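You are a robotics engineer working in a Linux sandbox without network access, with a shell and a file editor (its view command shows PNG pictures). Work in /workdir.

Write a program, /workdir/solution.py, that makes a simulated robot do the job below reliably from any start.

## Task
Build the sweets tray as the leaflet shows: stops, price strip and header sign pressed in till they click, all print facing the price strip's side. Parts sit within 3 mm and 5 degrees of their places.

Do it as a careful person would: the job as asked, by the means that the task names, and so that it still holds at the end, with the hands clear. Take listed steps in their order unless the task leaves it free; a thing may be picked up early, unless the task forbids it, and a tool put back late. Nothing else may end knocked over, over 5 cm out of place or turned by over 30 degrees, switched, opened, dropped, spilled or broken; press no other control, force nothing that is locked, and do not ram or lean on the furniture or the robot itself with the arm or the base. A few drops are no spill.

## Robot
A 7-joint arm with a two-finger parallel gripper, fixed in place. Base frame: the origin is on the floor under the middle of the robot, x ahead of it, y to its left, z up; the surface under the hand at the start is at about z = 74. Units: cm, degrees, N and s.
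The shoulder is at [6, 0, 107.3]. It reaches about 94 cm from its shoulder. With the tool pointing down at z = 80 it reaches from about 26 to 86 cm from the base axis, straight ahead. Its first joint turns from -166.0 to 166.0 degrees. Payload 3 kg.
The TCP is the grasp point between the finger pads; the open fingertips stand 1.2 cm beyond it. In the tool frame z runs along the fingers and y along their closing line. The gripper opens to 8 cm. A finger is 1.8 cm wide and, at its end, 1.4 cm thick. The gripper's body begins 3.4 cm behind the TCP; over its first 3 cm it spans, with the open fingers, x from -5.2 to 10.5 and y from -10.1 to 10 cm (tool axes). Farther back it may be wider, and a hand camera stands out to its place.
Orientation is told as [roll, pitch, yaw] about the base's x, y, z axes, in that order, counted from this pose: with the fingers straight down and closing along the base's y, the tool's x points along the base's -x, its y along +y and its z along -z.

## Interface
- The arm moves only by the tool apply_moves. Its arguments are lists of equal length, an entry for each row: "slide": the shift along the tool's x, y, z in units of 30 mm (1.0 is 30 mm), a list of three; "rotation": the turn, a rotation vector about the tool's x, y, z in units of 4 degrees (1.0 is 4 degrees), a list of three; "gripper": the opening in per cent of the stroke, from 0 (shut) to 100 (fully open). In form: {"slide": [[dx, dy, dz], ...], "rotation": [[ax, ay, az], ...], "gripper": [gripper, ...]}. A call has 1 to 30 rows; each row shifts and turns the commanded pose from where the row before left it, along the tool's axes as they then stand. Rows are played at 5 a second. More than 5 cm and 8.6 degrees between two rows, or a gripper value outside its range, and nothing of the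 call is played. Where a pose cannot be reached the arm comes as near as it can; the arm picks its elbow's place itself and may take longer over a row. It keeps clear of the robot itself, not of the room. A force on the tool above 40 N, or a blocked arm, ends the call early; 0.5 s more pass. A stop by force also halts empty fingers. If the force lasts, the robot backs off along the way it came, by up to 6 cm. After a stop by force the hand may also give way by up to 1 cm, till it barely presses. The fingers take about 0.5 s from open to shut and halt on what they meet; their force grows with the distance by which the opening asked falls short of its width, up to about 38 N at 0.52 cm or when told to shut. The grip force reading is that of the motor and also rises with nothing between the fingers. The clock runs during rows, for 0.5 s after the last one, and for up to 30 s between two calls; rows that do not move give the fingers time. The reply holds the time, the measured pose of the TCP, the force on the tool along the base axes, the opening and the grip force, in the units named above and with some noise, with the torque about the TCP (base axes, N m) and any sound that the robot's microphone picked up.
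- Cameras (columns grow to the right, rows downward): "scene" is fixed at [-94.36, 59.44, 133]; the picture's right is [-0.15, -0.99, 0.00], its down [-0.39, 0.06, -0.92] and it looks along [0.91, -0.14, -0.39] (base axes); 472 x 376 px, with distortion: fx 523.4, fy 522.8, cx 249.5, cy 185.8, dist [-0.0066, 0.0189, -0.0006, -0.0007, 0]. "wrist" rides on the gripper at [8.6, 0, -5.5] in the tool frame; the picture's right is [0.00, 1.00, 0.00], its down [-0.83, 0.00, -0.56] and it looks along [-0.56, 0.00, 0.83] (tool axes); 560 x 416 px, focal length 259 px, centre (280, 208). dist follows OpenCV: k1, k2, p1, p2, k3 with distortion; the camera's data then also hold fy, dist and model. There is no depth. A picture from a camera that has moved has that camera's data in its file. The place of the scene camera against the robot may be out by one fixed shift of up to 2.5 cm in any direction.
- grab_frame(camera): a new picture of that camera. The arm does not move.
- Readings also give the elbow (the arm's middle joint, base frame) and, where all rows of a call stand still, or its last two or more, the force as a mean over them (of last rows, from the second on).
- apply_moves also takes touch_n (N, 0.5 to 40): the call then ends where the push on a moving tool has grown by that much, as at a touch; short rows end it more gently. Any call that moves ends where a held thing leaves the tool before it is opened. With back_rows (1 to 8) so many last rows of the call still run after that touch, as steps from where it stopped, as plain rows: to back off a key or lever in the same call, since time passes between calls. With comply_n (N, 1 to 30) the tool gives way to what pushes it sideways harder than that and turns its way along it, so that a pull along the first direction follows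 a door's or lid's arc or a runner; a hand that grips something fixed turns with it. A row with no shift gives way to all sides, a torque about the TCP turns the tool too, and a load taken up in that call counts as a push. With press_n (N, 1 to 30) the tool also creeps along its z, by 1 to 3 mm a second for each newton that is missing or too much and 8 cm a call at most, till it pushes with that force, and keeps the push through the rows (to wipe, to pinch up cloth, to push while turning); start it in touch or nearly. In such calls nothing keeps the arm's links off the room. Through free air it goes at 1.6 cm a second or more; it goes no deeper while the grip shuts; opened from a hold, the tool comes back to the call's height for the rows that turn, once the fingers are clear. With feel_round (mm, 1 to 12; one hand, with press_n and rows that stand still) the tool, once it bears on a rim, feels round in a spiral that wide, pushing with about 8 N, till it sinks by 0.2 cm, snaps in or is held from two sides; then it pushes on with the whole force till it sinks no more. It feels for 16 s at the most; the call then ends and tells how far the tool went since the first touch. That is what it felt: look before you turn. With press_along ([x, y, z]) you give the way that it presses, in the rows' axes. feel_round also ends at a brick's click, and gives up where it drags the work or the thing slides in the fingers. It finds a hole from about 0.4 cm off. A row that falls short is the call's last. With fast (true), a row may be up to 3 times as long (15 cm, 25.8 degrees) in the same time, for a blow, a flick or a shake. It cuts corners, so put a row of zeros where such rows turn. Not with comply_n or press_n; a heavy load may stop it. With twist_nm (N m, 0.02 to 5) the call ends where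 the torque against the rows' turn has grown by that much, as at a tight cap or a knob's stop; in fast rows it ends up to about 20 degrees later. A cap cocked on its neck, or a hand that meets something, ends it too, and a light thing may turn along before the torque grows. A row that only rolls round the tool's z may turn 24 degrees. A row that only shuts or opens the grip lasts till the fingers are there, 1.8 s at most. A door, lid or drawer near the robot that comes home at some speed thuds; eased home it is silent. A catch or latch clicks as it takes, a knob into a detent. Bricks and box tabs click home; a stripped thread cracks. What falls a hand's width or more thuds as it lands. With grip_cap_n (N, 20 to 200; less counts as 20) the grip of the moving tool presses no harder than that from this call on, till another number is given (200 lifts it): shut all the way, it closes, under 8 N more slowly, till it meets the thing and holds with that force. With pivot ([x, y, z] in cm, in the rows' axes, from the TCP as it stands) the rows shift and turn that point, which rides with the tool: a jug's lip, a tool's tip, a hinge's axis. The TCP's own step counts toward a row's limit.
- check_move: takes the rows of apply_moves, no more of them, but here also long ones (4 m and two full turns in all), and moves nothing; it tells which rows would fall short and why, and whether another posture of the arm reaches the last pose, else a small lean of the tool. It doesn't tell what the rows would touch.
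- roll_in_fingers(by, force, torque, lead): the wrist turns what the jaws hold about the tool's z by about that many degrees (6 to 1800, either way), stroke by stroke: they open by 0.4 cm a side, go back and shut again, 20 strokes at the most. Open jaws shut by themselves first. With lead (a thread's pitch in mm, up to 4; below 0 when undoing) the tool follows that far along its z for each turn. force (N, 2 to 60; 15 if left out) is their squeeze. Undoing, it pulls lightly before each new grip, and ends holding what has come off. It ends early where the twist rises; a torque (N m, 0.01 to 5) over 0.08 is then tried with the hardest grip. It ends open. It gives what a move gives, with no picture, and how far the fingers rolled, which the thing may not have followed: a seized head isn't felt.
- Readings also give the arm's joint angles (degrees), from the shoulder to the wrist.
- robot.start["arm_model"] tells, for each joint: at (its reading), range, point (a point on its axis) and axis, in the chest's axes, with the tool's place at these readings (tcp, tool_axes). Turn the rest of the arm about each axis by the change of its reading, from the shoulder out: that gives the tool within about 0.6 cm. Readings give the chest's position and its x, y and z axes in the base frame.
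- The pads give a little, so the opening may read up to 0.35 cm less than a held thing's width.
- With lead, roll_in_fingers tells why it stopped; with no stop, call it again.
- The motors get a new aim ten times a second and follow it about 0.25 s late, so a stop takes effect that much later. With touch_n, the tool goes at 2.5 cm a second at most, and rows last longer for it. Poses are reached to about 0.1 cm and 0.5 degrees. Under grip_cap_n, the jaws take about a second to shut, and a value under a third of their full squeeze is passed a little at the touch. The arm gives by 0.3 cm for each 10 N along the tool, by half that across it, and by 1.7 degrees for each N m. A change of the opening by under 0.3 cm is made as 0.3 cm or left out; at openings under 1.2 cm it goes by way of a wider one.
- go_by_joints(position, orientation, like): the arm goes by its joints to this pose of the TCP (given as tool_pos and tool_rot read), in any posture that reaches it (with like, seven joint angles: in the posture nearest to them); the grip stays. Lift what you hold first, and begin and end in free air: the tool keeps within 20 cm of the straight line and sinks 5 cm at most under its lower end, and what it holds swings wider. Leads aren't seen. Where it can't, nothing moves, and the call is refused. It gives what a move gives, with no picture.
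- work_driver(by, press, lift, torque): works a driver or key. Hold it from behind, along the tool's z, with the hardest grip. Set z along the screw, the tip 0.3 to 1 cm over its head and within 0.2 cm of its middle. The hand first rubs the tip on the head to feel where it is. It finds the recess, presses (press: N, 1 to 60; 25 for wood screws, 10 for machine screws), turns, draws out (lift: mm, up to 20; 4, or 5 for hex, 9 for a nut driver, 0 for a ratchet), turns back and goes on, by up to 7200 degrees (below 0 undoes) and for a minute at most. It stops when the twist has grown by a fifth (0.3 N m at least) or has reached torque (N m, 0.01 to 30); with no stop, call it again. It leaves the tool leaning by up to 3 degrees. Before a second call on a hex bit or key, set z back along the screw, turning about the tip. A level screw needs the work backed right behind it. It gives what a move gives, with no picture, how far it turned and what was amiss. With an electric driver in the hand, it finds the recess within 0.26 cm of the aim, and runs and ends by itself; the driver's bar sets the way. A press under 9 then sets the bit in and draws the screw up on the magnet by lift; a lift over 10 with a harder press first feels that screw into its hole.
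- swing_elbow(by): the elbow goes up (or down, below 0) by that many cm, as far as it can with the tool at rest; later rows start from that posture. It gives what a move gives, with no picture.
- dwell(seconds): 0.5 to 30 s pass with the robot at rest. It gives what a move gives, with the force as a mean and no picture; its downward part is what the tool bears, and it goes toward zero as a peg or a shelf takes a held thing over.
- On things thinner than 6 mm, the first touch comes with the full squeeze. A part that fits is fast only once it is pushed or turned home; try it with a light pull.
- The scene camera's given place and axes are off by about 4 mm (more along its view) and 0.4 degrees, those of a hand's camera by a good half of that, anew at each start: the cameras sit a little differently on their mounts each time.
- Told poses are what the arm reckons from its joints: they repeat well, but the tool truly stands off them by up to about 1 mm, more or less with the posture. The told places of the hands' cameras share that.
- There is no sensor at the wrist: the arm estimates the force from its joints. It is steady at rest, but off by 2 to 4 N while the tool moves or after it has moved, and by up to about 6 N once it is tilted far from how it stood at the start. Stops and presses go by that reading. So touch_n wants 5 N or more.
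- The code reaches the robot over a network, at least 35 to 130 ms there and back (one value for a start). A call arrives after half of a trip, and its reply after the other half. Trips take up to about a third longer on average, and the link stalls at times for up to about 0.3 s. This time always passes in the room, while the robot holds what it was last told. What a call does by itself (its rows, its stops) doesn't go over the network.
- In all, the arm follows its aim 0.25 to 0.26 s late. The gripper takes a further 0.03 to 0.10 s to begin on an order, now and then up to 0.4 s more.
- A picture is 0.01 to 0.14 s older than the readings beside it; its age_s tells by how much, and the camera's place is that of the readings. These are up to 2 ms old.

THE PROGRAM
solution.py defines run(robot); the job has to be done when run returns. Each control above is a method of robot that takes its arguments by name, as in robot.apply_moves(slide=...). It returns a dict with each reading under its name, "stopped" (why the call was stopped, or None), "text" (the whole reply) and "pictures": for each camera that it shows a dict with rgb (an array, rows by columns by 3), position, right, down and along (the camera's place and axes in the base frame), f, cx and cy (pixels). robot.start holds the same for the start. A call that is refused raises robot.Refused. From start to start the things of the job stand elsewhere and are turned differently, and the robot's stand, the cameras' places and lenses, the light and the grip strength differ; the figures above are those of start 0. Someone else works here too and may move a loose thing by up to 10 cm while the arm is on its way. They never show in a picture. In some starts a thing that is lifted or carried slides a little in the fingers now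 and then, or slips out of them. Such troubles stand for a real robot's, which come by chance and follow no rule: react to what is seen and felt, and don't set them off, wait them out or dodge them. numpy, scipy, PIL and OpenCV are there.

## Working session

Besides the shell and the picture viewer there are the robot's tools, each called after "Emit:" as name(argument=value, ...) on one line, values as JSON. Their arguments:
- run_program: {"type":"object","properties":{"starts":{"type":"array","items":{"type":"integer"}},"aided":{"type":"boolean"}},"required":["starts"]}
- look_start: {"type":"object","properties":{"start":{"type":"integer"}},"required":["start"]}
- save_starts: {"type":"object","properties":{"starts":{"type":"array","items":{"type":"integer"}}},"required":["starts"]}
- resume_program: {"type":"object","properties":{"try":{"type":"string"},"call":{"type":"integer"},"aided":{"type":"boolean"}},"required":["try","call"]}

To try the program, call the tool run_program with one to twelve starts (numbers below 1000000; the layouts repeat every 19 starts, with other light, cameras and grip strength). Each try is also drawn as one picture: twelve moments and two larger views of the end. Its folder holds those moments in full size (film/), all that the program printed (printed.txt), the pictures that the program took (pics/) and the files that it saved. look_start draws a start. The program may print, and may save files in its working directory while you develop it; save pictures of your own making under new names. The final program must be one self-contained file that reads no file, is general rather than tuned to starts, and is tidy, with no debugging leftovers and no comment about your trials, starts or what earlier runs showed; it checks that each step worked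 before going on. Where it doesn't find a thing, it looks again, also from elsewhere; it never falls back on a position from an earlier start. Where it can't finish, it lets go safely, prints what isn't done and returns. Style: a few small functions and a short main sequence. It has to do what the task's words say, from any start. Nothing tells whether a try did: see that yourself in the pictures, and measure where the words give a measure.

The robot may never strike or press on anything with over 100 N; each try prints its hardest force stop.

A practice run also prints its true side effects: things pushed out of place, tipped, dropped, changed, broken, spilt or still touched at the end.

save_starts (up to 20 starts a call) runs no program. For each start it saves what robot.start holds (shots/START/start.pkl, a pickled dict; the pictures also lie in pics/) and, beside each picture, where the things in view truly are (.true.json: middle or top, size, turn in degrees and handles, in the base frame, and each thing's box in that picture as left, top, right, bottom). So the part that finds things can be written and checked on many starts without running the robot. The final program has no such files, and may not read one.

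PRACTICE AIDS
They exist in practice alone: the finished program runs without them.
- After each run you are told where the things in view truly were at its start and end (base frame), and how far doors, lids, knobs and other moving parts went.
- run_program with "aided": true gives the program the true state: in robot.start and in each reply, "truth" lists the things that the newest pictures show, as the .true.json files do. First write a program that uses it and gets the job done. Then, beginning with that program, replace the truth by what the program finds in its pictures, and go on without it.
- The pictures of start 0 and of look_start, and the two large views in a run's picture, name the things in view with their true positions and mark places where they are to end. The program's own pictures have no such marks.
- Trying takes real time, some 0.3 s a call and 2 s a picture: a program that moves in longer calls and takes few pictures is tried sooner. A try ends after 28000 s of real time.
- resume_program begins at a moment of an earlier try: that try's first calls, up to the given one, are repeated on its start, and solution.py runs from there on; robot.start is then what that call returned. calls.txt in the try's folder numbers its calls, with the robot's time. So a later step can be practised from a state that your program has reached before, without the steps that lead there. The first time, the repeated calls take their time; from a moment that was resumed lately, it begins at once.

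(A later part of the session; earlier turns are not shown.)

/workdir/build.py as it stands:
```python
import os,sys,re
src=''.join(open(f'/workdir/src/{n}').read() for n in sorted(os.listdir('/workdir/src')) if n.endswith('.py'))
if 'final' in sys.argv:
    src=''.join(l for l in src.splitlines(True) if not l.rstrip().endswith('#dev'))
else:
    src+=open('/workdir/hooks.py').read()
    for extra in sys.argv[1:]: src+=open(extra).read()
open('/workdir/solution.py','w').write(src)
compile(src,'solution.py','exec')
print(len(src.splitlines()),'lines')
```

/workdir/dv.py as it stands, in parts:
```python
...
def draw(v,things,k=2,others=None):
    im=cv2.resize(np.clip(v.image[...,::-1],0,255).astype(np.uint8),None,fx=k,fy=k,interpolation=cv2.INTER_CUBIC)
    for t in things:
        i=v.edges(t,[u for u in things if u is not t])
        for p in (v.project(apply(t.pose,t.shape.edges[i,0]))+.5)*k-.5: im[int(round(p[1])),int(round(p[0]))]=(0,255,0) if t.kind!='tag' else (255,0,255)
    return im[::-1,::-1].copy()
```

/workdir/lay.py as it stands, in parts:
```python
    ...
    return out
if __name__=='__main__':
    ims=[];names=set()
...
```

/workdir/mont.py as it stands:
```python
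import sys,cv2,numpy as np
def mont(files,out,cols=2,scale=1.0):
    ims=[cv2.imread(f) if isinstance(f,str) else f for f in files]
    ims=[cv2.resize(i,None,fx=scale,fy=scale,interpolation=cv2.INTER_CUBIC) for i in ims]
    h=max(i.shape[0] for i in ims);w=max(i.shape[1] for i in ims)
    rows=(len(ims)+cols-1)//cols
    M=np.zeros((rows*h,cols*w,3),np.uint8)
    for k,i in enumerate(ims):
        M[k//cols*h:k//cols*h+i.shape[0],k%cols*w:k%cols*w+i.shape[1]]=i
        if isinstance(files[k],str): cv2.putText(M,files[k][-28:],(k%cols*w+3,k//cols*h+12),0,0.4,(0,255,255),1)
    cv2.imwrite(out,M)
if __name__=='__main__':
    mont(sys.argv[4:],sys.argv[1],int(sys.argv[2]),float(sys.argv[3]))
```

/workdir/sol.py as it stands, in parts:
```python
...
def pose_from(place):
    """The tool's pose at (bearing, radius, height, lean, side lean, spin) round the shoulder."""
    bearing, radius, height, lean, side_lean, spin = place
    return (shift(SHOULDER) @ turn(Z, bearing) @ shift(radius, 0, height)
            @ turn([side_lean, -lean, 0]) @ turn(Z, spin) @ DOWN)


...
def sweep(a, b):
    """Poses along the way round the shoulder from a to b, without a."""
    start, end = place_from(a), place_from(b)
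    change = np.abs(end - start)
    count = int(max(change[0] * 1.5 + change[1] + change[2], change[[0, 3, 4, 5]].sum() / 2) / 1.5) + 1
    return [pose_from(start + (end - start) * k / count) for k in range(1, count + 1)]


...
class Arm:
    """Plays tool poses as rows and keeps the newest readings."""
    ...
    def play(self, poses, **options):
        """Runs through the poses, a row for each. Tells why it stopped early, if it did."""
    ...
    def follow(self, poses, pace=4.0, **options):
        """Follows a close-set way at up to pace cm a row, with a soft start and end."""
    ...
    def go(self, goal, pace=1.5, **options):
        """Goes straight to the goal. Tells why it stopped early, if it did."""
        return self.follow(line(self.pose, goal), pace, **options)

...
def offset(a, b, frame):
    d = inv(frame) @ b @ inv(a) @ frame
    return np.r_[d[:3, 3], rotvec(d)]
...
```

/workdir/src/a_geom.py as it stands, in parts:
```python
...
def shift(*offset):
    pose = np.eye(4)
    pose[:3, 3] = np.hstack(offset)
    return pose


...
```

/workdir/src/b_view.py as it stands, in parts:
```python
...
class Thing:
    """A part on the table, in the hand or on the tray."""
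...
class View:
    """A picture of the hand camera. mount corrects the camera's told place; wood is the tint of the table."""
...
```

```bash
cd /workdir; cut -c1-210 runs/009_start8/printed.txt | sed -n 1,200p | sed 's/"stopped in row \([0-9]*\): the force on the tool.*/STOP \1/; s/.chest axes.*\]\]., //' | grep -v find | head -150
```

```text
[    0 p0] travel [ 85.  36. 112.  -0.   0.   0.] top 38.0
[   14 p1] travel [ 60.  36. 112.  -0.   0.   0.] top 38.0
[   24 p2] travel [ 35.  36. 112.  -0.   0.   0.] top 38.0
[   33 p3] travel [ 10.  36. 112.  -0.   0.   0.] top 38.0
[   44 p4] travel [-15.  36. 112.  -0.   0.   0.] top 38.0
[   54 p5] travel [-40.  36. 112.  -0.   0.   0.] top 38.0
[   65 p6] travel [-40.  58. 110.  -0.   0.   0.] top 36.0
[   75 p7] travel [-15.  58. 110.  -0.   0.   0.] top 36.0
[   85 p8] travel [ 10.  58. 110.  -0.   0.   0.] top 36.0
[   95 p9] travel [ 35.  58. 110.  -0.   0.   0.] top 36.0
[  105 p10] travel [ 60.  58. 110.  -0.   0.   0.] top 36.0
[  116 p11] travel [ 85.  58. 110.  -0.   0.   0.] top 36.0
[  126 p12] travel [ 44.  54.  96.  -0.   0. -80.] top 22.0
[  157 p13] travel [44. 54. 96. -0.  0.  0.] top 22.0
[  168 p14] travel [44. 54. 96. -0.  0. 80.] top 22.0
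[  180 p15] travel [ 44.  54.  96.  -0.   0. 170.] top 22.0
[  192 p16] mount [ 0.12 -0.06  0.16] [ 0.36  0.1  -0.03]
[  192 p16] MOVE wide rail [ 30.6  26.1  74.8 -46.9   0.   -0.    1. ] cost 7.3 grip [-2.2  0.   2. ] 4.1 ('wide rail', 0, -6.15, 0)
[  192 p16] travel [50. 36. 83.  2. 16. 83.] top 13.0
[  209 p17]   see wide rail show 0.67 paint 0.94 edges 0.90 moved 0.03 0.1 [ 0.07  0.01 -0.02]
[  209 p17]   see divider show 0.39 paint 0.40 edges 0.61 moved 0.03 0.3 [ 0.07 -0.03 -0.01]
[  219 p18]   see wide rail show 0.70 paint 0.78 edges 0.88 moved 0.03 0.0 [ 0.04  0.   -0.01]
[  225 p18]   gripped 4.07 4.1 30.9 [0.5, -1.1, -1.7] [ 0.04  0.03 -0.04  0.29 -0.08  0.31]
[  226 p19]   in hand [-0.01 -0.05 -0.05 -0.06  0.02 -0.24] [0.83 0.91]
[  228 p19] travel [47. 51. 81.  1. 16. 88.] top 7.2
[  240 p20]   in hand [-0.03  0.01  0.02 -0.13 -0.03 -0.03] [0.74 0.86]
[  240 p20]   see base show 0.10 paint 0.98 edges 0.90 moved 0.09 0.1 [0.09 0.07 0.21]
[  248 p21]   in hand [-0.05 -0.    0.   -0.01 -0.06  0.05] [0.77 0.9 ]
[  248 p21]   see base show 0.14 paint 0.99 edges 0.94 moved 0.04 0.1 [0.06 0.05 0.21]
[  256 p21]   inserted [0, 0] left 0.02 False [-0.8, -1.7, 1.6] ['chest axes: [[1.0, 0.0, 0.0], [0.0, 1.0, 0.0], [0.0, 0.0, 1.0]]']
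[  261 p22]   see base show 0.28 paint 0.96 edges 0.91 moved 0.02 0.0 [0.07 0.07 0.21]
[  261 p22]   seated [ 0.02  0.    0.03 -0.19  0.02 -0.04] [0.92 0.89] clicked False
[  261 p22] MOVE narrow rail [ 35.4  29.3  74.8 -46.6  -0.    0.    1. ] cost 9.3 grip [-9.2  0.   2. ] 2.0 ('narrow rail', 0, 5.9, 0)
[  261 p22] travel [  57.   43.   83.    0.    0. -104.] top 13.0
[  278 p23]   see narrow rail show 0.69 paint 0.92 edges 0.87 moved 0.06 0.1 [ 0.06  0.04 -0.03]
[  288 p24]   see narrow rail show 0.38 paint 0.93 edges 0.92 moved 0.05 0.0 [ 0.12  0.04 -0.03]
[  294 p24]   gripped 1.91 2.0 31.2 [-1.6, -0.5, 0.1] [-0.1  -0.03 -0.01  0.3   0.39  0.16]
[  295 p25]   in hand [ 0.03  0.04  0.06 -0.17 -1.    0.03] [0.94 0.94]
[  297 p25] travel [ 53.  64.  81.   0.   1. -98.] top 7.3
[  308 p26]   in hand [-0.05  0.02  0.05 -0.06  0.06  0.04] [0.94 0.93]
[  308 p26]   see base show 0.28 paint 0.91 edges 0.92 moved 0.06 0.1 [0.12 0.04 0.21]
[  315 p27]   in hand [ 0.01  0.01 -0.05 -0.01 -0.02 -0.1 ] [0.94 0.92]
[  315 p27]   see base show 0.26 paint 0.93 edges 0.90 moved 0.04 0.1 [0.12 0.   0.21]
[  324 p27]   inserted [0, 0] left 0.02 False [-1.0, -0.3, -0.6] ['chest axes: [[1.0, 0.0, 0.0], [0.0, 1.0, 0.0], [0.0, 0.0, 1.0]]']
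[  329 p28]   see base show 0.40 paint 0.95 edges 0.88 moved 0.04 0.1 [0.13 0.05 0.21]
[  329 p28]   seated [ 0.07 -0.01 -0.09  0.28 -0.34 -0.26] [0.94 0.86] clicked False
[  329 p28] MOVE pusher [84.5  5.  76.9 39.   0.   0.   1. ] cost 3.6 grip [0.   3.   5.15] 0.54 ('pusher', -7.0, 0.4, 0)
[  329 p28] travel [ 5. 77. 86.  0.  0. 34.] top 13.0
[  341 p29]   see pusher show 0.72 paint 0.90 edges 0.86 moved 0.03 0.2 [ 0.03  0.08 -0.02]
[  351 p30]   see pusher show 0.70 paint 0.93 edges 0.89 moved 0.01 0.1 [ 0.03  0.08 -0.01]
[  358 p30]   gripped 0.58 0.54 31.4 [0.4, -0.8, -1.2] [ 0.08  0.01  0.05  0.08 -0.09  0.25]
[  358 p31]   in hand [-0.09  0.   -0.06  0.03 -0.18  0.08] [0.93 0.89]
[  361 p31] travel [ 51.  61.  84.   0.   0. -96.] top 13.6
[  376 p32]   in hand [ 0.02  0.05  0.04 -0.15 -0.1   0.01] [0.92 0.83]
[  376 p32]   see base show 0.44 paint 0.93 edges 0.77 moved 0.00 0.1 [0.13 0.04 0.21]
[  384 p33]   in hand [ 0.01  0.01 -0.01  0.07 -0.07  0.  ] [0.91 0.86]
[  384 p33]   see base show 0.44 paint 0.88 edges 0.84 moved 0.02 0.0 [0.12 0.04 0.21]
[  392 p33]   inserted [0, 0] left -0.02 False [0.0, 0.0, 0.6] ['chest axes: [[1.0, 0.0, 0.0], [0.0, 1.0, 0.0], [0.0, 0.0, 1.0]]']
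[  398 p34]   see base show 0.48 paint 0.87 edges 0.83 moved 0.02 0.0 [0.13 0.03 0.2 ]
[  398 p34]   seated [-0.   -0.02  0.06 -0.21 -0.93 -0.1 ] [0.84 0.85] clicked False
[  398 p34] MOVE pusher [ 74.   -4.4  76.9 106.4  -0.   -0.    1. ] cost 3.6 grip [0.   3.   5.15] 0.54 ('pusher', 0.0, 0.4, 0)
[  398 p34] travel [ -5.  65.  86.   0.  -0. 111.] top 13.0
[  411 p35]   see pusher show 0.72 paint 0.92 edges 0.88 moved 0.04 0.3 [ 0.08  0.04 -0.01]
[  421 p36]   see pusher show 0.70 paint 0.91 edges 0.92 moved 0.02 0.1 [ 0.06  0.03 -0.01]
[  428 p36]   gripped 0.58 0.54 30.9 [-0.6, -1.7, -1.6] [-0.   -0.01  0.02  0.18  0.1   0.11]
[  429 p37]   in hand [ 0.01 -0.04 -0.02  0.2   0.01  0.1 ] [0.94 0.87]
[  431 p37] travel [ 44.  61.  88.   0.  -0. -89.] top 14.2
[  444 p38]   in hand [-0.02  0.06 -0.03 -0.35 -0.48  0.01] [0.91 0.83]
[  444 p38]   see base show 0.36 paint 0.89 edges 0.89 moved 0.02 0.0 [0.11 0.02 0.2 ]
[  453 p39]   in hand [-0.01  0.03  0.05 -0.02 -0.16  0.05] [0.93 0.85]
[  453 p39]   see base show 0.34 paint 0.82 edges 0.86 moved 0.01 0.0 [0.12 0.04 0.2 ]
[  462 p39]   inserted [0, 0] left 0.02 False [0.1, -0.2, -0.7] ['chest axes: [[1.0, 0.0, 0.0], [0.0, 1.0, 0.0], [0.0, 0.0, 1.0]]']
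[  467 p40]   see base show 0.42 paint 0.92 edges 0.85 moved 0.03 0.0 [0.11 0.06 0.2 ]
[  467 p40]   seated [ 0.    0.03  0.07 -0.18 -0.56  0.22] [0.86 0.83] clicked False
[  467 p40] MOVE pusher [68.4 24.3 76.9 80.7  0.  -0.   1. ] cost 3.6 grip [0.   3.   5.15] 0.54 ('pusher', 7.0, 0.4, 0)
[  467 p40] travel [23. 64. 86.  0. -0. 58.] top 13.0
[  480 p41]   see pusher show 0.72 paint 0.90 edges 0.85 moved 0.03 0.0 [ 0.08  0.02 -0.01]
[  490 p42]   see pusher show 0.70 paint 0.93 edges 0.90 moved 0.05 0.1 [ 0.05  0.05 -0.01]
[  496 p42]   gripped 0.58 0.54 31.0 [0.2, 0.1, 0.5] [-0.02 -0.01  0.01 -0.23 -0.19  0.28]
[  497 p43]   in hand [ 0.06 -0.03 -0.01  0.33  0.06 -0.02] [0.93 0.87]
[  500 p43] travel [ 38.  62.  88.   0.  -0. -83.] top 14.2
[  512 p44]   in hand [-0.04  0.06  0.03 -0.4   0.06  0.09] [0.92 0.84]
[  512 p44]   see base show 0.25 paint 0.83 edges 0.84 moved 0.03 0.1 [0.11 0.03 0.2 ]
[  521 p45]   in hand [ 0.01  0.01  0.01  0.   -0.21  0.03] [0.92 0.87]
[  521 p45]   see base show 0.27 paint 0.74 edges 0.82 moved 0.01 0.1 [0.12 0.02 0.2 ]
[  530 p45]   inserted [0, 0] left 0.01 False [0.4, -0.4, -0.3] ['chest axes: [[1.0, 0.0, 0.0], [0.0, 1.0, 0.0], [0.0, 0.0, 1.0]]']
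[  535 p46]   see base show 0.32 paint 0.84 edges 0.82 moved 0.02 0.1 [0.13 0.04 0.2 ]
[  535 p46]   seated [ 0.03  0.01  0.03 -0.23 -0.38 -0.03] [0.87 0.84] clicked False
[  535 p46] MOVE divider [15.3 62.5 77.1 46.6  0.  -0.   1. ] cost 3.6 grip [0.  0.  4.2] 0.3 ('divider', -10.5, 0.4, 0)
[  535 p46] travel [82. 63. 85. -0. -0. 55.] top 13.0
[  553 p47]   see divider show 0.71 paint 0.95 edges 0.76 moved 0.04 0.0 [ 0.01 -0.02 -0.01]
[  563 p48]   see divider show 0.48 paint 0.79 edges 0.82 moved 0.02 0.1 [ 0.03 -0.02 -0.01]
[  570 p48]   gripped 0.25 0.3 31.0 [0.6, -0.8, -0.9] [-0.05 -0.   -0.01 -0.31  0.    0.09]
[  570 p49]   in hand [ 0.03 -0.03 -0.1   0.09  1.1  -0.18] [0.69 0.85]
[  570 p49]   see divider show 0.32 paint 0.39 edges 0.70 moved 0.08 0.1 [ 0.04  0.09 -0.01]
[  570 p49] LOST divider
[  573 p49] travel [55. 59. 87.  1. -0. -9.] top 13.1
[  584 p50]   in hand [ 0.13  0.03 -0.05  0.1  -3.19  0.44] [0.64 0.57]
[  584 p50]   see base show 0.25 paint 0.89 edges 0.81 moved 0.02 0.2 [0.14 0.06 0.21]
[  594 p51]   in hand [ 0.42 -0.02 -0.44  0.11 -9.39 -0.1 ] [0.43 0.66]
[  594 p51]   see base show 0.10 paint 0.88 edges 0.83 moved 0.02 0.1 [0.13 0.06 0.23]
[  601 p51]   inserted [0, 0] left 1.76 True [-0.2, -1.4, -0.9] [STOP 6
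[  603 p52]   in hand [ 0.17 -0.02 -0.04  0.02 -1.29 -0.09] [0.49 0.78]
[  603 p52]   see base show 0.14 paint 0.90 edges 0.85 moved 0.03 0.1 [0.11 0.04 0.24]
[  610 p52]   inserted [0.12, 0] left 1.91 True [-0.3, -0.7, -0.8] [STOP 6
[  612 p53]   in hand [-0.    0.01  0.02 -0.09  0.14  0.25] [0.49 0.77]
[  612 p53]   see base show 0.17 paint 0.89 edges 0.86 moved 0.02 0.1 [0.12 0.03 0.25]
[  618 p53]   inserted [-0.12, 0] left 1.95 True [2.3, -2.2, 0.5] [STOP 4
[  621 p54]   in hand [-0.02 -0.    0.04 -0.01  1.97  0.03] [0.49 0.59]
[  621 p54]   see base show 0.16 paint 0.89 edges 0.85 moved 0.01 0.0 [0.13 0.04 0.26]
[  628 p54]   inserted [0, 0.12] left 1.7 True [-1.4, -1.6, -0.7] [STOP 5
[  630 p55]   in hand [-0.04 -0.02 -0.12  0.06 -3.32 -0.21] [0.47 0.54]
[  630 p55]   see base show 0.15 paint 0.89 edges 0.85 moved 0.03 0.0 [0.1  0.02 0.25]
[  636 p55]   inserted [0, -0.12] left 2.04 True [0.4, 0.6, 1.2] [STOP 5
[  638 p55] TROUBLE the divider does not go into its seat ['chest axes: [[1.0, 0.0, 0.0], [0.0, 1.0, 0.0], [0.0, 0.0, 1.0]]']
[  643 p55] travel [ 83.  68. 102.  -0.   0. -80.] top 28.0
[  653 p56] travel [ 83.  68. 102.  -0.   0.   0.] top 28.0
[  664 p57] travel [ 83.  68. 102.  -0.   0.  80.] top 28.0
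[  675 p58] travel [ 83.  68. 102.  -0.   0. 170.] top 28.0
[  688 p59]   see divider show 0.29 paint 0.80 edges 0.34 moved 0.41 1.1 [ 0.3  -0.22  2.1 ]
[  688 p59] MOVE divider [ 40.5  47.8  81.  -44.   -0.   -0.    1. ] cost 3.6 grip [0.  0.  4.2] 0.3 ('divider', -10.5, 0.4, 0)
[  688 p59] travel [54. 59. 89. -0.  0. -8.] top 15.1
[  705 p60]   see divider show 0.71 paint 0.57 edges 0.17 moved 0.50 1.2 [0.71 0.06 2.1 ]
[  705 p60] LOST divider
[  705 p60] TROUBLE the divider is not where it was ['chest axes: [[1.0, 0.0, 0.0], [0.0, 1.0, 0.0], [0.0, 0.0, 1.0]]']
[  710 p60] travel [ 54.  55. 102.  -0.   0. -80.] top 28.0
[  720 p61] travel [ 54.  55. 102.  -0.   0.   0.] top 28.0
[  731 p62] travel [ 54.  55. 102.  -0.   0.  80.] top 28.0
[  742 p63] travel [ 54.  55. 102.  -0.   0. 170.] top 28.0
[  753 p64] MOVE divider [  -4.3   55.3   77.1 -134.2    0.    -0.     1. ] cost 3.6 grip [0.  0.  4.2] 0.3 ('divider', -10.5, 0.4, 0)
[  753 p64] travel [101.  56.  85.  -0.   0.  35.] top 13.0
[  768 p65]   see divider show 0.76 paint 0.26 edges 0.11 moved 0.61 0.1 [-10.95   7.51  -0.01]
[  768 p65] LOST divider
[  768 p65] TROUBLE the divider is not where it was ['chest axes: [[1.0, 0.0, 0.0], [0.0, 1.0, 0.0], [0.0, 0.0, 1.0]]']
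Not finished: the divider is not where it was
[  773 p65] real time 769 cpu 37
```

```bash
cd /workdir; sed -n 1,24p runs/009_start8/calls.txt | cut -c1-200; echo; sed -n 150,200p runs/009_start8/calls.txt | cut -c1-200; ls -la runs/009_start8 runs/009_start2; grep -A22 'MOVE divider' runs/009_start2/printed.txt | head -30 | cut -c1-150
cat > dbg.py <<'EOF'
from dv import *
def shots(run):
    out={}
    with open(f'runs/{run}/shots.pkl','rb') as f:
        while True:
            try: d=pickle.load(f)
            except EOFError: break
            out[d['n']]=d
    return out
def load(d):
    pic=dict(d['pic']);pic['rgb']=cv2.imdecode(pic['rgb'],1)
    View.mount=d['mount'];View.wood=d['wood']
    v=View(pic,d['tool'],d['width'])
    tray=[Thing(*x) for x in d['tray']];loose=[Thing(*x) for x in d['loose']]
    held=d['held'] and Thing(d['held'][0],d['tool']@d['held'][1])
    return v,tray,loose,held
if __name__=='__main__':
    S=shots(sys.argv[1]);ims=[]
    for n in sys.argv[2:]:
        raw=n.endswith('r');n=int(n.rstrip('r'))
        v,tray,loose,held=load(S[n]);im=draw(v,[] if raw else tray+loose+([held] if held else []))
        cv2.putText(im,str(n),(5,30),0,1,(0,255,255),2);ims.append(im)
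    mont(ims,'v/a.png',2 if len(ims)<5 else 3,(.9 if len(ims)<5 else .6) if len(ims)>1 else 1.3)
EOF
python dbg.py 009_start8 49 50 51 52
```

```text
1 3.7 s apply_moves
2 7.5 s apply_moves
3 8.7 s swing_elbow
4 10.3 s apply_moves
5 11.9 s apply_moves
6 13.5 s apply_moves
7 14.2 s apply_moves
8 14.3 s grab_frame
9 15.9 s apply_moves
10 18.1 s apply_moves
11 19.7 s apply_moves
12 21.3 s apply_moves
13 22.9 s apply_moves
14 23.7 s apply_moves
15 23.8 s grab_frame
16 25.4 s apply_moves
17 27.6 s apply_moves
18 29.1 s apply_moves
19 30.7 s apply_moves
20 32.3 s apply_moves
21 33.1 s apply_moves
22 33.2 s grab_frame
23 34.8 s apply_moves
24 37.0 s apply_moves

150 239.0 s apply_moves
151 239.8 s apply_moves
152 239.8 s grab_frame
153 241.6 s apply_moves
154 243.2 s apply_moves
155 244.8 s apply_moves
156 246.7 s apply_moves
157 247.5 s apply_moves
158 247.6 s grab_frame
159 249.3 s apply_moves
160 250.9 s apply_moves
161 252.5 s apply_moves
162 256.1 s apply_moves
163 257.7 s apply_moves
164 260.6 s apply_moves
165 261.4 s apply_moves
166 261.5 s grab_frame
167 263.9 s apply_moves
168 270.2 s apply_moves
169 272.2 s apply_moves
170 273.8 s apply_moves
171 275.4 s apply_moves
172 277.0 s apply_moves
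173 277.8 s apply_moves
174 277.8 s grab_frame
175 279.5 s apply_moves
176 281.1 s apply_moves
177 282.6 s apply_moves
178 286.8 s apply_moves
179 287.6 s apply_moves
180 287.7 s grab_frame
181 289.3 s apply_moves
182 290.9 s apply_moves
183 292.5 s apply_moves
184 294.1 s apply_moves
185 294.8 s apply_moves
186 294.9 s grab_frame
187 297.1 s apply_moves
188 298.8 s apply_moves
189 302.0 s apply_moves
190 303.6 s apply_moves
191 305.2 s apply_moves
192 306.8 s apply_moves
193 307.5 s apply_moves
194 307.6 s grab_frame
195 309.3 s apply_moves
196 310.9 s apply_moves
197 312.4 s apply_moves
198 314.4 s apply_moves
199 315.2 s apply_moves
200 315.3 s grab_frame
runs/009_start2:
total 24144
drwxr-xr-x  4 agent agent     4096 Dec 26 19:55 .
drwxr-xr-x 17 agent agent     4096 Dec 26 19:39 ..
-rw-r--r--  1 agent agent    12851 Jan  1  1970 calls.txt
drwxr-xr-x  2 agent agent     4096 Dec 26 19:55 film
-rw-r--r--  1 agent agent  1413306 Jan  1  1970 film.png
drwxr-xr-x  2 agent agent     4096 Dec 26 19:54 pics
-rw-r--r--  1 agent agent    16464 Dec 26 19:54 printed.txt
-rw-r--r--  1 agent agent 23173580 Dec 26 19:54 shots.pkl
-rw-r--r--  1 agent agent    60844 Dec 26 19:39 solution.py
-rw-r--r--  1 agent agent     5483 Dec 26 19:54 track.txt

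runs/009_start8:
total 18912
drwxr-xr-x  4 agent agent     4096 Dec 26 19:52 .
drwxr-xr-x 17 agent agent     4096 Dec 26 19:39 ..
-rw-r--r--  1 agent agent    11274 Jan  1  1970 calls.txt
drwxr-xr-x  2 agent agent     4096 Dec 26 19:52 film
-rw-r--r--  1 agent agent  1337061 Jan  1  1970 film.png
drwxr-xr-x  2 agent agent     4096 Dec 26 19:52 pics
-rw-r--r--  1 agent agent    13041 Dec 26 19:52 printed.txt
-rw-r--r--  1 agent agent 17911103 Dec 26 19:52 shots.pkl
-rw-r--r--  1 agent agent    60844 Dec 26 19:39 solution.py
-rw-r--r--  1 agent agent     3562 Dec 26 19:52 track.txt
[  674 p58] MOVE divider [ 20.1  60.6  77.1 166.8   0.   -0.    1. ] cost 3.6 grip [0.  0.  4.2] 0.3 ('divider', -10.5, 0.4, 0)
[  674 p58] travel [ 77.  62.  85.   0.   0. 180.] top 13.0
[  696 p59]   see divider show 0.46 paint 0.74 edges 0.83 moved 0.55 1.5 [-0.04 -0.01 -0.  ]
[  696 p59]   see divider show 0.71 paint 0.95 edges 0.75 moved 0.04 0.0 [-0.07 -0.04 -0.01]
[  706 p60]   see divider show 0.53 paint 0.84 edges 0.84 moved 0.03 0.0 [-0.05 -0.06 -0.01]
[  713 p60]   gripped 0.25 0.3 29.8 [0.9, 0.1, -0.8] [ 0.04  0.05  0.02  0.29  0.3  -0.03]
[  714 p61]   in hand [  0.59  -0.01  -0.49  -0.02 -11.14  -0.15] [0.67 0.7 ]
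[  716 p61] travel [ 50.  59.  87. -11.   1.  -5.] top 12.8
[  732 p62]   in hand [ 0.17  0.05 -0.11  0.01 -3.37  0.2 ] [0.62 0.73]
[  732 p62]   see base show 0.33 paint 0.89 edges 0.85 moved 0.07 0.1 [-0.2   0.08  0.25]
[  732 p62]   see divider show 0.67 paint 0.97 edges 0.76 moved 0.38 0.5 [-0.04 -0.05 -0.  ]
[  742 p63]   in hand [-0.01  0.04  0.07  0.13  0.88 -0.15] [0.71 0.68]
[  742 p63]   see base show 0.17 paint 0.89 edges 0.85 moved 0.01 0.1 [-0.2   0.09  0.24]
[  749 p63]   inserted [0, 0] left 1.87 True [0.1, -1.3, 1.6] ["stopped in row 6: the force on the tool changed by as much as was asked; the commanded
[  751 p64]   in hand [ 0.05  0.01 -0.01 -0.15  0.73 -0.15] [0.71 0.79]
[  751 p64]   see base show 0.18 paint 0.89 edges 0.86 moved 0.01 0.0 [-0.19  0.09  0.23]
[  758 p64]   inserted [0.12, 0] left 1.84 True [0.0, -0.8, 1.7] ["stopped in row 4: the force on the tool changed by as much as was asked; the comman
[  760 p65]   in hand [ 0.14 -0.01 -0.1  -0.07 -1.04 -0.03] [0.71 0.82]
[  760 p65]   see base show 0.18 paint 0.90 edges 0.89 moved 0.04 0.1 [-0.18  0.06  0.24]
[  767 p65]   inserted [-0.12, 0] left 2.02 True [-0.1, -0.1, -0.8] ["stopped in row 5: the force on the tool changed by as much as was asked; the com
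[  769 p66]   in hand [ 0.03  0.02 -0.08 -0.07 -0.84 -0.22] [0.73 0.84]
[  769 p66]   see base show 0.18 paint 0.90 edges 0.88 moved 0.02 0.1 [-0.18  0.07  0.23]
[  776 p66]   inserted [0, 0.12] left 2.12 True [-1.2, -0.1, 1.2] ["stopped in row 4: the force on the tool changed by as much as was asked; the comma
--
[  791 p67] MOVE divider [ 43.4  44.3  81.  -45.1   0.   -0.    1. ] cost 3.6 grip [0.  0.  4.2] 0.3 ('divider', -10.5, 0.4, 0)
[  791 p67] travel [50. 58. 89. -0. -0. -5.] top 15.1
[  802 p68]   see divider show 0.71 paint 0.71 edges 0.53 moved 0.17 1.0 [-0.33 -0.58  1.73]
[  813 p69]   see divider show 0.55 paint 0.67 edges 0.41 moved 0.14 0.3 [-0.42 -0.69  1.73]
[  819 p69]   gripped 0.25 0.3 28.8 [2.1, -1.0, 0.7] [-0.09 -0.09  0.   -0.09  0.13  0.18]
[  820 p70]   in hand [  0.36   0.05   0.28  -0.06 -14.03   0.03] [0.72 0.71]
```

View /workdir/v/a.png

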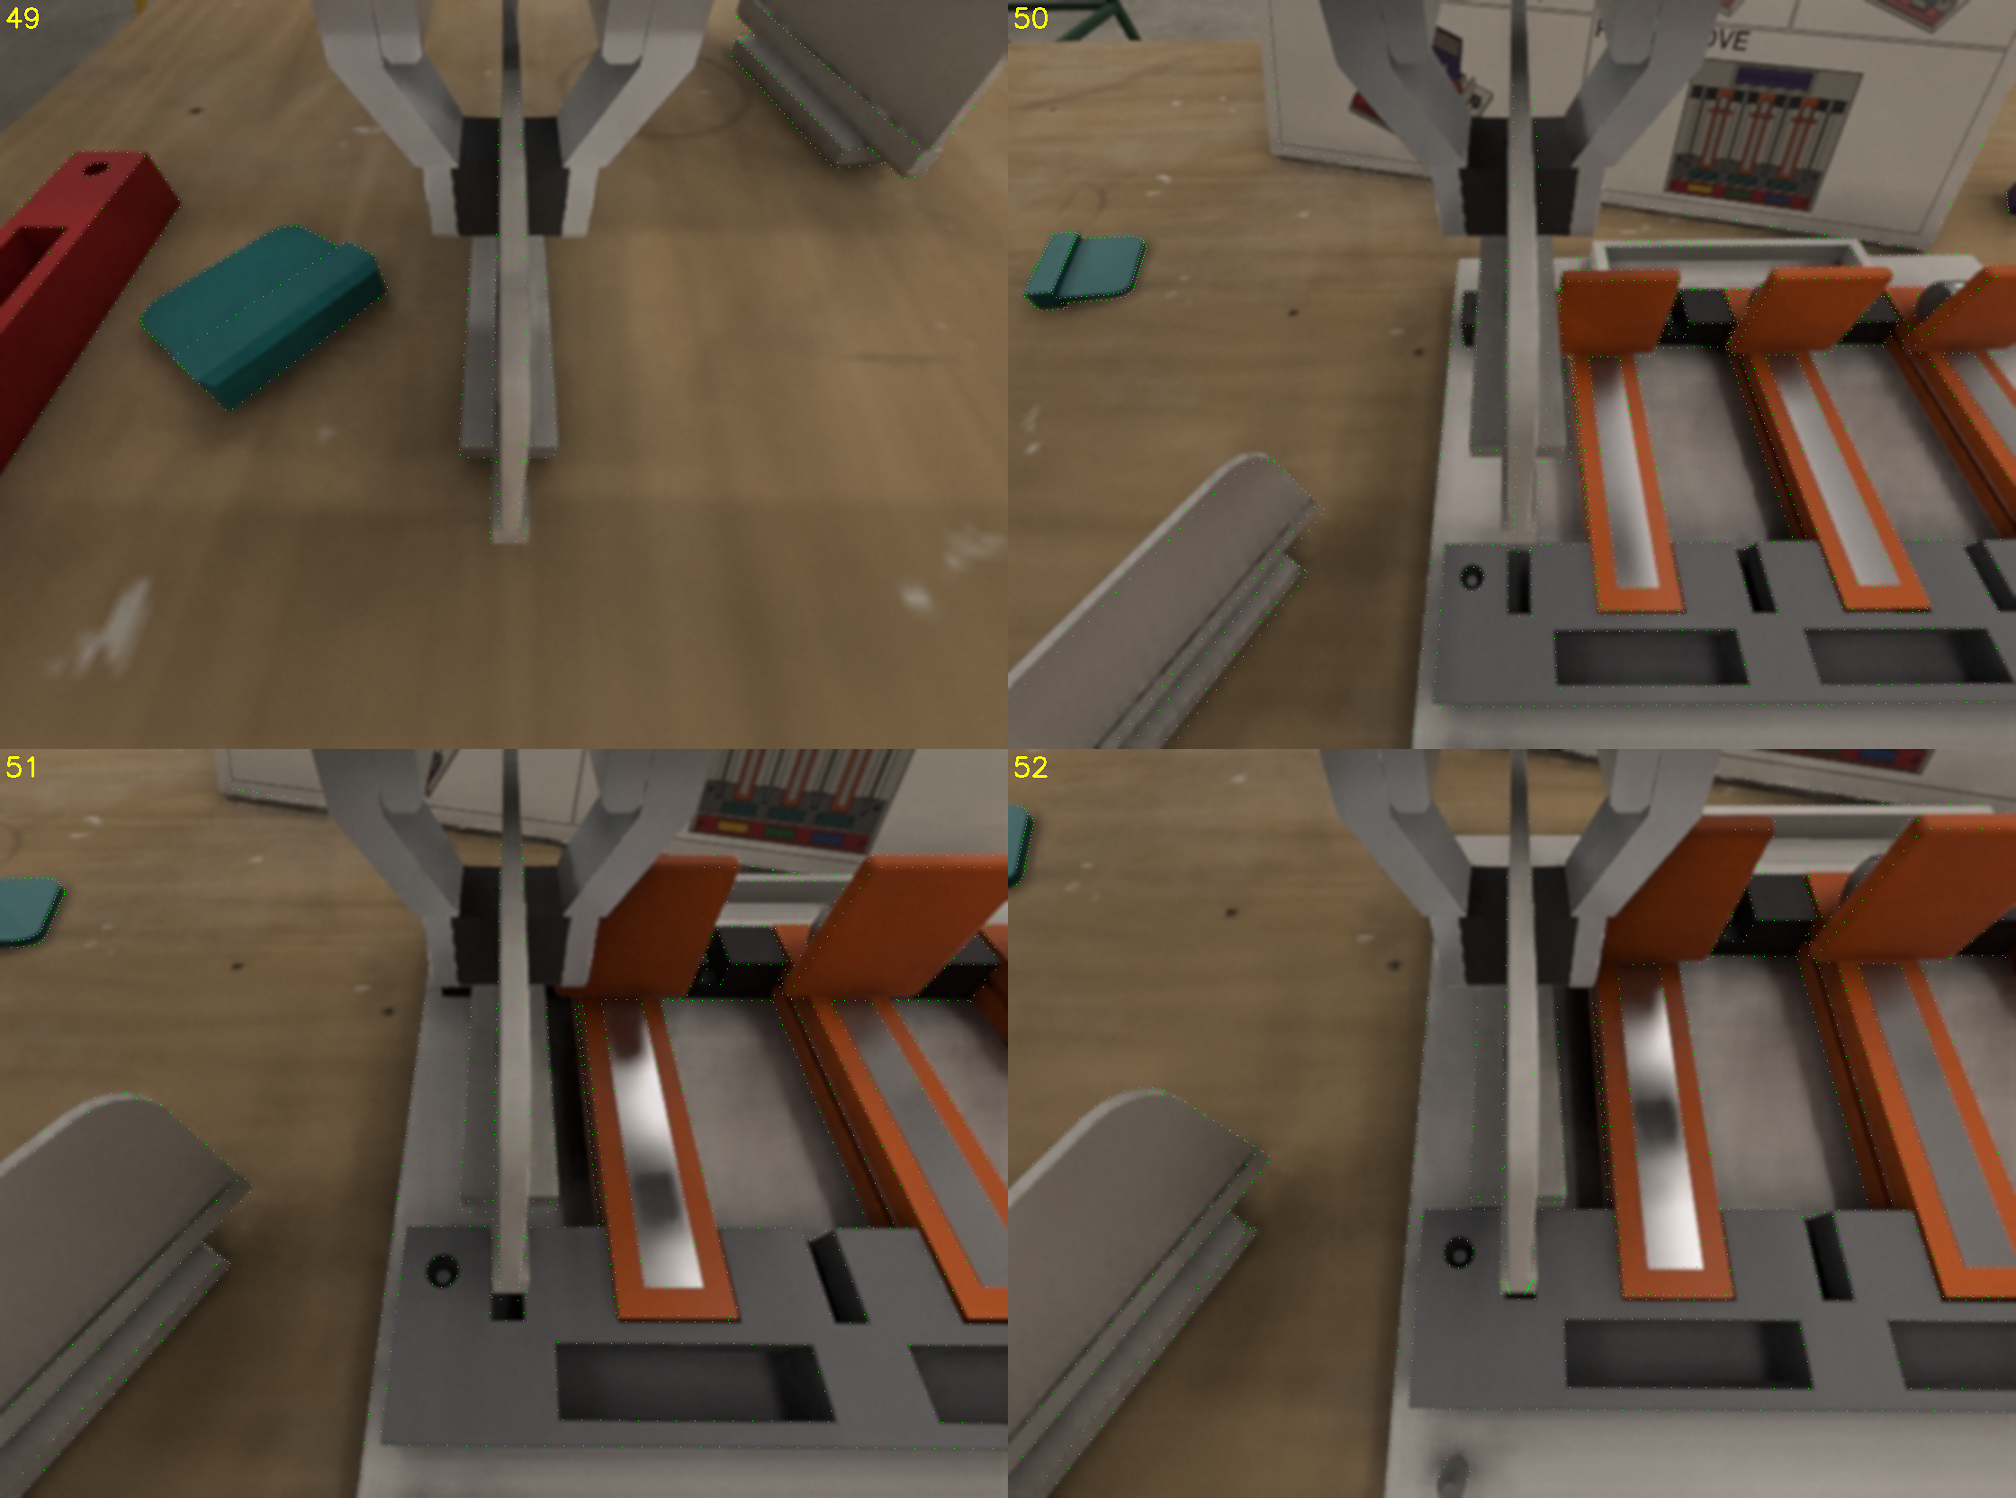

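```bash
cd /workdir; cat > x_settle.py <<'EOF'

def run(robot):
    arm = Arm(robot)
    def err(tag, g): print(tag, np.round(offset(g, arm.pose, g), 3).tolist(), arm.reading['t'])
    def raw(rows):
        arm.reading = robot.apply_moves(slide=[list(r[:3]) for r in rows], rotation=[list(r[3:]) for r in rows], gripper=[100] * len(rows))
    for pl in ([30, 55, 90, 0, 0, 60], [70, 70, 86, 0, 0, -80], [10, 45, 84, 20, 0, 0]):
        g = pose_from(pl)
        arm.follow(sweep(arm.pose, g)); err('arrive', g)
        for k in range(3): raw([[0] * 6]); err('  zero', g)
        if pl[0] == 70:
            print(arm.reading['joint angles']); arm.reading = robot.swing_elbow(by=20); err('  swing', g); print(arm.reading['joint angles'], arm.reading['text'].split('\n')[12:])
        for k in range(4): arm.play([g]); err('  fix', g)
        raw([[0] * 6]); err('  zero', g)
        g = shift(0, 0, -5) @ g
        arm.go(g, .5, touch_n=7); err('  down', g)
        for k in range(2): raw([[0] * 6]); err('  zero', g)
        raw([[.05 / 3, 0, 0, 0, 0, 0]]); err('  x+.05', g)
        raw([[.05 / 3, 0, 0, 0, 0, 0]]); err('  x+.05', g)
        raw([[0, .05 / 3, 0, 0, 0, 0]]); err('  y+.05', g)
        raw([[0, .05 / 3, 0, 0, 0, 0]]); err('  y+.05', g)
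EOF
python build.py x_settle.py
```

```text
1244 lines
```

Emit:
run_program(starts=[8], aided=true)

```text
start 8: the program ran to its end; ended at 57 s after 49 calls; force stops 0; side effects: none; picture: runs/010_start8/film.png
truly, at the start (base frame, cm): display tray base middle [47.2, 40.2, 75.5], turned -45.0 degrees; narrow notched rail middle [35.4, 29.2, 74.8], turned -47.0 degrees; wide notched rail middle [30.5, 26.1, 74.8], turned -47.0 degrees; lane divider middle [26.8, 50.1, 77.1], turned -76.0 degrees; lane divider middle [6.6, 47.2, 77.1], turned 56.0 degrees; lane divider middle [15.3, 78.4, 77.1], turned 54.0 degrees; lane divider middle [15.3, 62.5, 77.1], turned 47.0 degrees; spring pusher middle [84.5, 4.9, 76.9], turned 39.0 degrees; price tag middle [58.6, 10.6, 75.8], turned -174.0 degrees; spring pusher middle [68.3, 24.3, 76.9], turned 81.0 degrees; price tag middle [65.2, 13.5, 75.8], turned 163.0 degrees; spring pusher middle [73.9, -4.4, 76.9], turned 107.0 degrees; price tag middle [73.1, 7.5, 75.8], turned 54.0 degrees; front stop middle [10.8, 57.7, 74.5], turned -83.0 degrees; front stop middle [31.4, 72.8, 74.5], turned 59.0 degrees; front stop middle [15.0, 37.4, 74.5], turned 10.0 degrees
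truly, at the end (base frame, cm): display tray base middle [47.2, 40.2, 75.5], turned -45.0 degrees; narrow notched rail middle [35.4, 29.2, 74.8], turned -47.0 degrees; wide notched rail middle [30.5, 26.1, 74.8], turned -47.0 degrees; lane divider middle [26.8, 50.1, 77.1], turned -76.0 degrees; lane divider middle [6.6, 47.2, 77.1], turned 56.0 degrees; lane divider middle [15.3, 78.4, 77.1], turned 54.0 degrees; lane divider middle [15.3, 62.5, 77.1], turned 47.0 degrees; spring pusher middle [84.5, 4.9, 76.9], turned 39.0 degrees; price tag middle [58.6, 10.6, 75.8], turned -174.0 degrees; spring pusher middle [68.3, 24.3, 76.9], turned 81.0 degrees; price tag middle [65.2, 13.5, 75.8], turned 163.0 degrees; spring pusher middle [73.9, -4.4, 76.9], turned 107.0 degrees; price tag middle [73.1, 7.5, 75.8], turned 54.0 degrees; front stop middle [10.8, 57.7, 74.5], turned -83.0 degrees; front stop middle [31.4, 72.8, 74.5], turned 59.0 degrees; front stop middle [15.0, 37.4, 74.5], turned 10.0 degrees
5
  zero [0.0, -0.009, 0.04, -0.0, -0.3, -0.1] 6.3
  fix [-0.02, 0.001, 0.04, 0.1, 0.4, -0.1] 7.1
  fix [0.02, 0.011, -0.06, -0.0, -0.3, -0.1] 7.9
  fix [-0.02, 0.021, 0.03, -0.3, 0.099, 0.4] 8.7
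  fix [-0.02, 0.041, 0.04, 0.1, 0.4, -0.1] 9.4
  zero [-0.02, 0.031, 0.03, 0.1, 0.4, -0.1] 10.2
  down [0.04, -0.039, -0.06, -0.1, -0.3, -0.1] 13.6
  zero [0.04, -0.039, -0.06, -0.1, -0.3, -0.1] 14.4
  zero [0.04, -0.039, -0.06, -0.1, -0.3, -0.1] 15.2
  x+.05 [0.04, -0.039, -0.06, -0.1, -0.3, -0.1] 15.9
  x+.05 [0.08, 0.011, -0.08, -0.0, -0.3, -0.1] 16.7
  y+.05 [0.08, 0.021, -0.07, -0.1, -0.3, -0.1] 17.5
  y+.05 [0.08, 0.021, -0.07, -0.1, -0.3, -0.1] 18.3
arrive [-0.028, -0.054, 0.13, 0.0, -0.3, 0.1] 22.5
  zero [-0.028, -0.054, 0.13, 0.0, -0.2, 0.1] 23.3
  zero [-0.028, -0.054, 0.13, 0.0, -0.2, 0.1] 24.1
  zero [-0.028, -0.054, 0.13, 0.0, -0.2, 0.1] 24.9
[76.8, 41.1, -8.1, 90.6, 6.8, 48.7, 76.2]
  swing [-0.028, -0.054, 0.13, 0.0, -0.2, 0.1] 25.8
[76.8, 41.1, -8.1, 90.6, 6.8, 48.7, 76.2] []
  fix [0.065, 0.071, 0.01, -0.0, -0.2, 0.0] 26.5
  fix [-0.005, -0.038, -0.06, -0.2, 0.2, 0.0] 27.3
  fix [-0.053, -0.02, 0.01, -0.1, -0.1, 0.1] 28.1
  fix [0.084, 0.007, 0.04, -0.0, -0.2, 0.0] 28.9
  zero [0.072, -0.001, 0.04, -0.0, -0.2, 0.0] 29.7
  down [-0.033, 0.038, -0.03, 0.2, 0.2, -0.0] 33.1
  zero [-0.033, 0.038, -0.05, 0.2, 0.2, -0.0] 33.8
  zero [-0.033, 0.038, -0.05, 0.2, 0.2, -0.0] 34.6
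  x+.05 [-0.033, 0.038, -0.05, 0.2, 0.2, -0.0] 35.4
  x+.05 [0.12, -0.02, -0.05, 0.1, 0.2, -0.0] 36.2
  y+.05 [0.055, 0.073, -0.02, 0.2, 0.2, -0.0] 37.0
  y+.05 [0.055, 0.073, -0.05, 0.2, 0.2, -0.0] 37.8
arrive [-0.219, 0.075, 0.101, -0.168, 0.2, -0.188] 42.5
  zero [-0.217, 0.085, 0.111, -0.168, 0.2, -0.188] 43.3
  zero [-0.217, 0.085, 0.111, -0.168, 0.2, -0.188] 44.1
  zero [-0.217, 0.085, 0.111, -0.168, 0.2, -0.188] 44.9
  fix [0.044, -0.029, 0.027, -0.168, 0.2, -0.188] 45.7
  fix [-0.04, 0.029, 0.004, 0.369, -0.2, 0.188] 46.4
  fix [-0.003, -0.024, -0.01, 0.369, -0.2, 0.188] 47.2
  fix [0.006, 0.005, 0.03, -0.168, 0.2, -0.188] 48.0
  zero [0.017, 0.017, 0.036, -0.168, 0.2, -0.188] 48.8
  down [-0.0, 0.017, -0.011, -0.534, -0.1, -0.094] 52.2
  zero [-0.0, 0.017, -0.011, -0.534, -0.1, -0.094] 53.0
  zero [-0.0, 0.017, -0.011, -0.534, -0.1, -0.094] 53.7
  x+.05 [-0.0, 0.017, -0.011, -0.534, -0.1, -0.094] 54.5
  x+.05 [0.047, 0.096, -0.017, -0.534, -0.1, -0.094] 55.3
  y+.05 [0.04, 0.084, -0.014, -0.534, -0.1, -0.094] 56.1
  y+.05 [0.049, 0.086, -0.018, -0.534, -0.1, -0.094] 56.9
```

```bash
cd /workdir; cat runs/010_start8/printed.txt
```

```text
arrive [0.0, -0.009, 0.05, -0.0, -0.3, -0.1] 4.0
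  zero [0.0, -0.009, 0.04, -0.0, -0.3, -0.1] 4.8
  zero [0.0, -0.009, 0.04, -0.0, -0.3, -0.1] 5.5
  zero [0.0, -0.009, 0.04, -0.0, -0.3, -0.1] 6.3
  fix [-0.02, 0.001, 0.04, 0.1, 0.4, -0.1] 7.1
  fix [0.02, 0.011, -0.06, -0.0, -0.3, -0.1] 7.9
  fix [-0.02, 0.021, 0.03, -0.3, 0.099, 0.4] 8.7
  fix [-0.02, 0.041, 0.04, 0.1, 0.4, -0.1] 9.4
  zero [-0.02, 0.031, 0.03, 0.1, 0.4, -0.1] 10.2
  down [0.04, -0.039, -0.06, -0.1, -0.3, -0.1] 13.6
  zero [0.04, -0.039, -0.06, -0.1, -0.3, -0.1] 14.4
  zero [0.04, -0.039, -0.06, -0.1, -0.3, -0.1] 15.2
  x+.05 [0.04, -0.039, -0.06, -0.1, -0.3, -0.1] 15.9
  x+.05 [0.08, 0.011, -0.08, -0.0, -0.3, -0.1] 16.7
  y+.05 [0.08, 0.021, -0.07, -0.1, -0.3, -0.1] 17.5
  y+.05 [0.08, 0.021, -0.07, -0.1, -0.3, -0.1] 18.3
arrive [-0.028, -0.054, 0.13, 0.0, -0.3, 0.1] 22.5
  zero [-0.028, -0.054, 0.13, 0.0, -0.2, 0.1] 23.3
  zero [-0.028, -0.054, 0.13, 0.0, -0.2, 0.1] 24.1
  zero [-0.028, -0.054, 0.13, 0.0, -0.2, 0.1] 24.9
[76.8, 41.1, -8.1, 90.6, 6.8, 48.7, 76.2]
  swing [-0.028, -0.054, 0.13, 0.0, -0.2, 0.1] 25.8
[76.8, 41.1, -8.1, 90.6, 6.8, 48.7, 76.2] []
  fix [0.065, 0.071, 0.01, -0.0, -0.2, 0.0] 26.5
  fix [-0.005, -0.038, -0.06, -0.2, 0.2, 0.0] 27.3
  fix [-0.053, -0.02, 0.01, -0.1, -0.1, 0.1] 28.1
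  fix [0.084, 0.007, 0.04, -0.0, -0.2, 0.0] 28.9
  zero [0.072, -0.001, 0.04, -0.0, -0.2, 0.0] 29.7
  down [-0.033, 0.038, -0.03, 0.2, 0.2, -0.0] 33.1
  zero [-0.033, 0.038, -0.05, 0.2, 0.2, -0.0] 33.8
  zero [-0.033, 0.038, -0.05, 0.2, 0.2, -0.0] 34.6
  x+.05 [-0.033, 0.038, -0.05, 0.2, 0.2, -0.0] 35.4
  x+.05 [0.12, -0.02, -0.05, 0.1, 0.2, -0.0] 36.2
  y+.05 [0.055, 0.073, -0.02, 0.2, 0.2, -0.0] 37.0
  y+.05 [0.055, 0.073, -0.05, 0.2, 0.2, -0.0] 37.8
arrive [-0.219, 0.075, 0.101, -0.168, 0.2, -0.188] 42.5
  zero [-0.217, 0.085, 0.111, -0.168, 0.2, -0.188] 43.3
  zero [-0.217, 0.085, 0.111, -0.168, 0.2, -0.188] 44.1
  zero [-0.217, 0.085, 0.111, -0.168, 0.2, -0.188] 44.9
  fix [0.044, -0.029, 0.027, -0.168, 0.2, -0.188] 45.7
  fix [-0.04, 0.029, 0.004, 0.369, -0.2, 0.188] 46.4
  fix [-0.003, -0.024, -0.01, 0.369, -0.2, 0.188] 47.2
  fix [0.006, 0.005, 0.03, -0.168, 0.2, -0.188] 48.0
  zero [0.017, 0.017, 0.036, -0.168, 0.2, -0.188] 48.8
  down [-0.0, 0.017, -0.011, -0.534, -0.1, -0.094] 52.2
  zero [-0.0, 0.017, -0.011, -0.534, -0.1, -0.094] 53.0
  zero [-0.0, 0.017, -0.011, -0.534, -0.1, -0.094] 53.7
  x+.05 [-0.0, 0.017, -0.011, -0.534, -0.1, -0.094] 54.5
  x+.05 [0.047, 0.096, -0.017, -0.534, -0.1, -0.094] 55.3
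  y+.05 [0.04, 0.084, -0.014, -0.534, -0.1, -0.094] 56.1
  y+.05 [0.049, 0.086, -0.018, -0.534, -0.1, -0.094] 56.9
```

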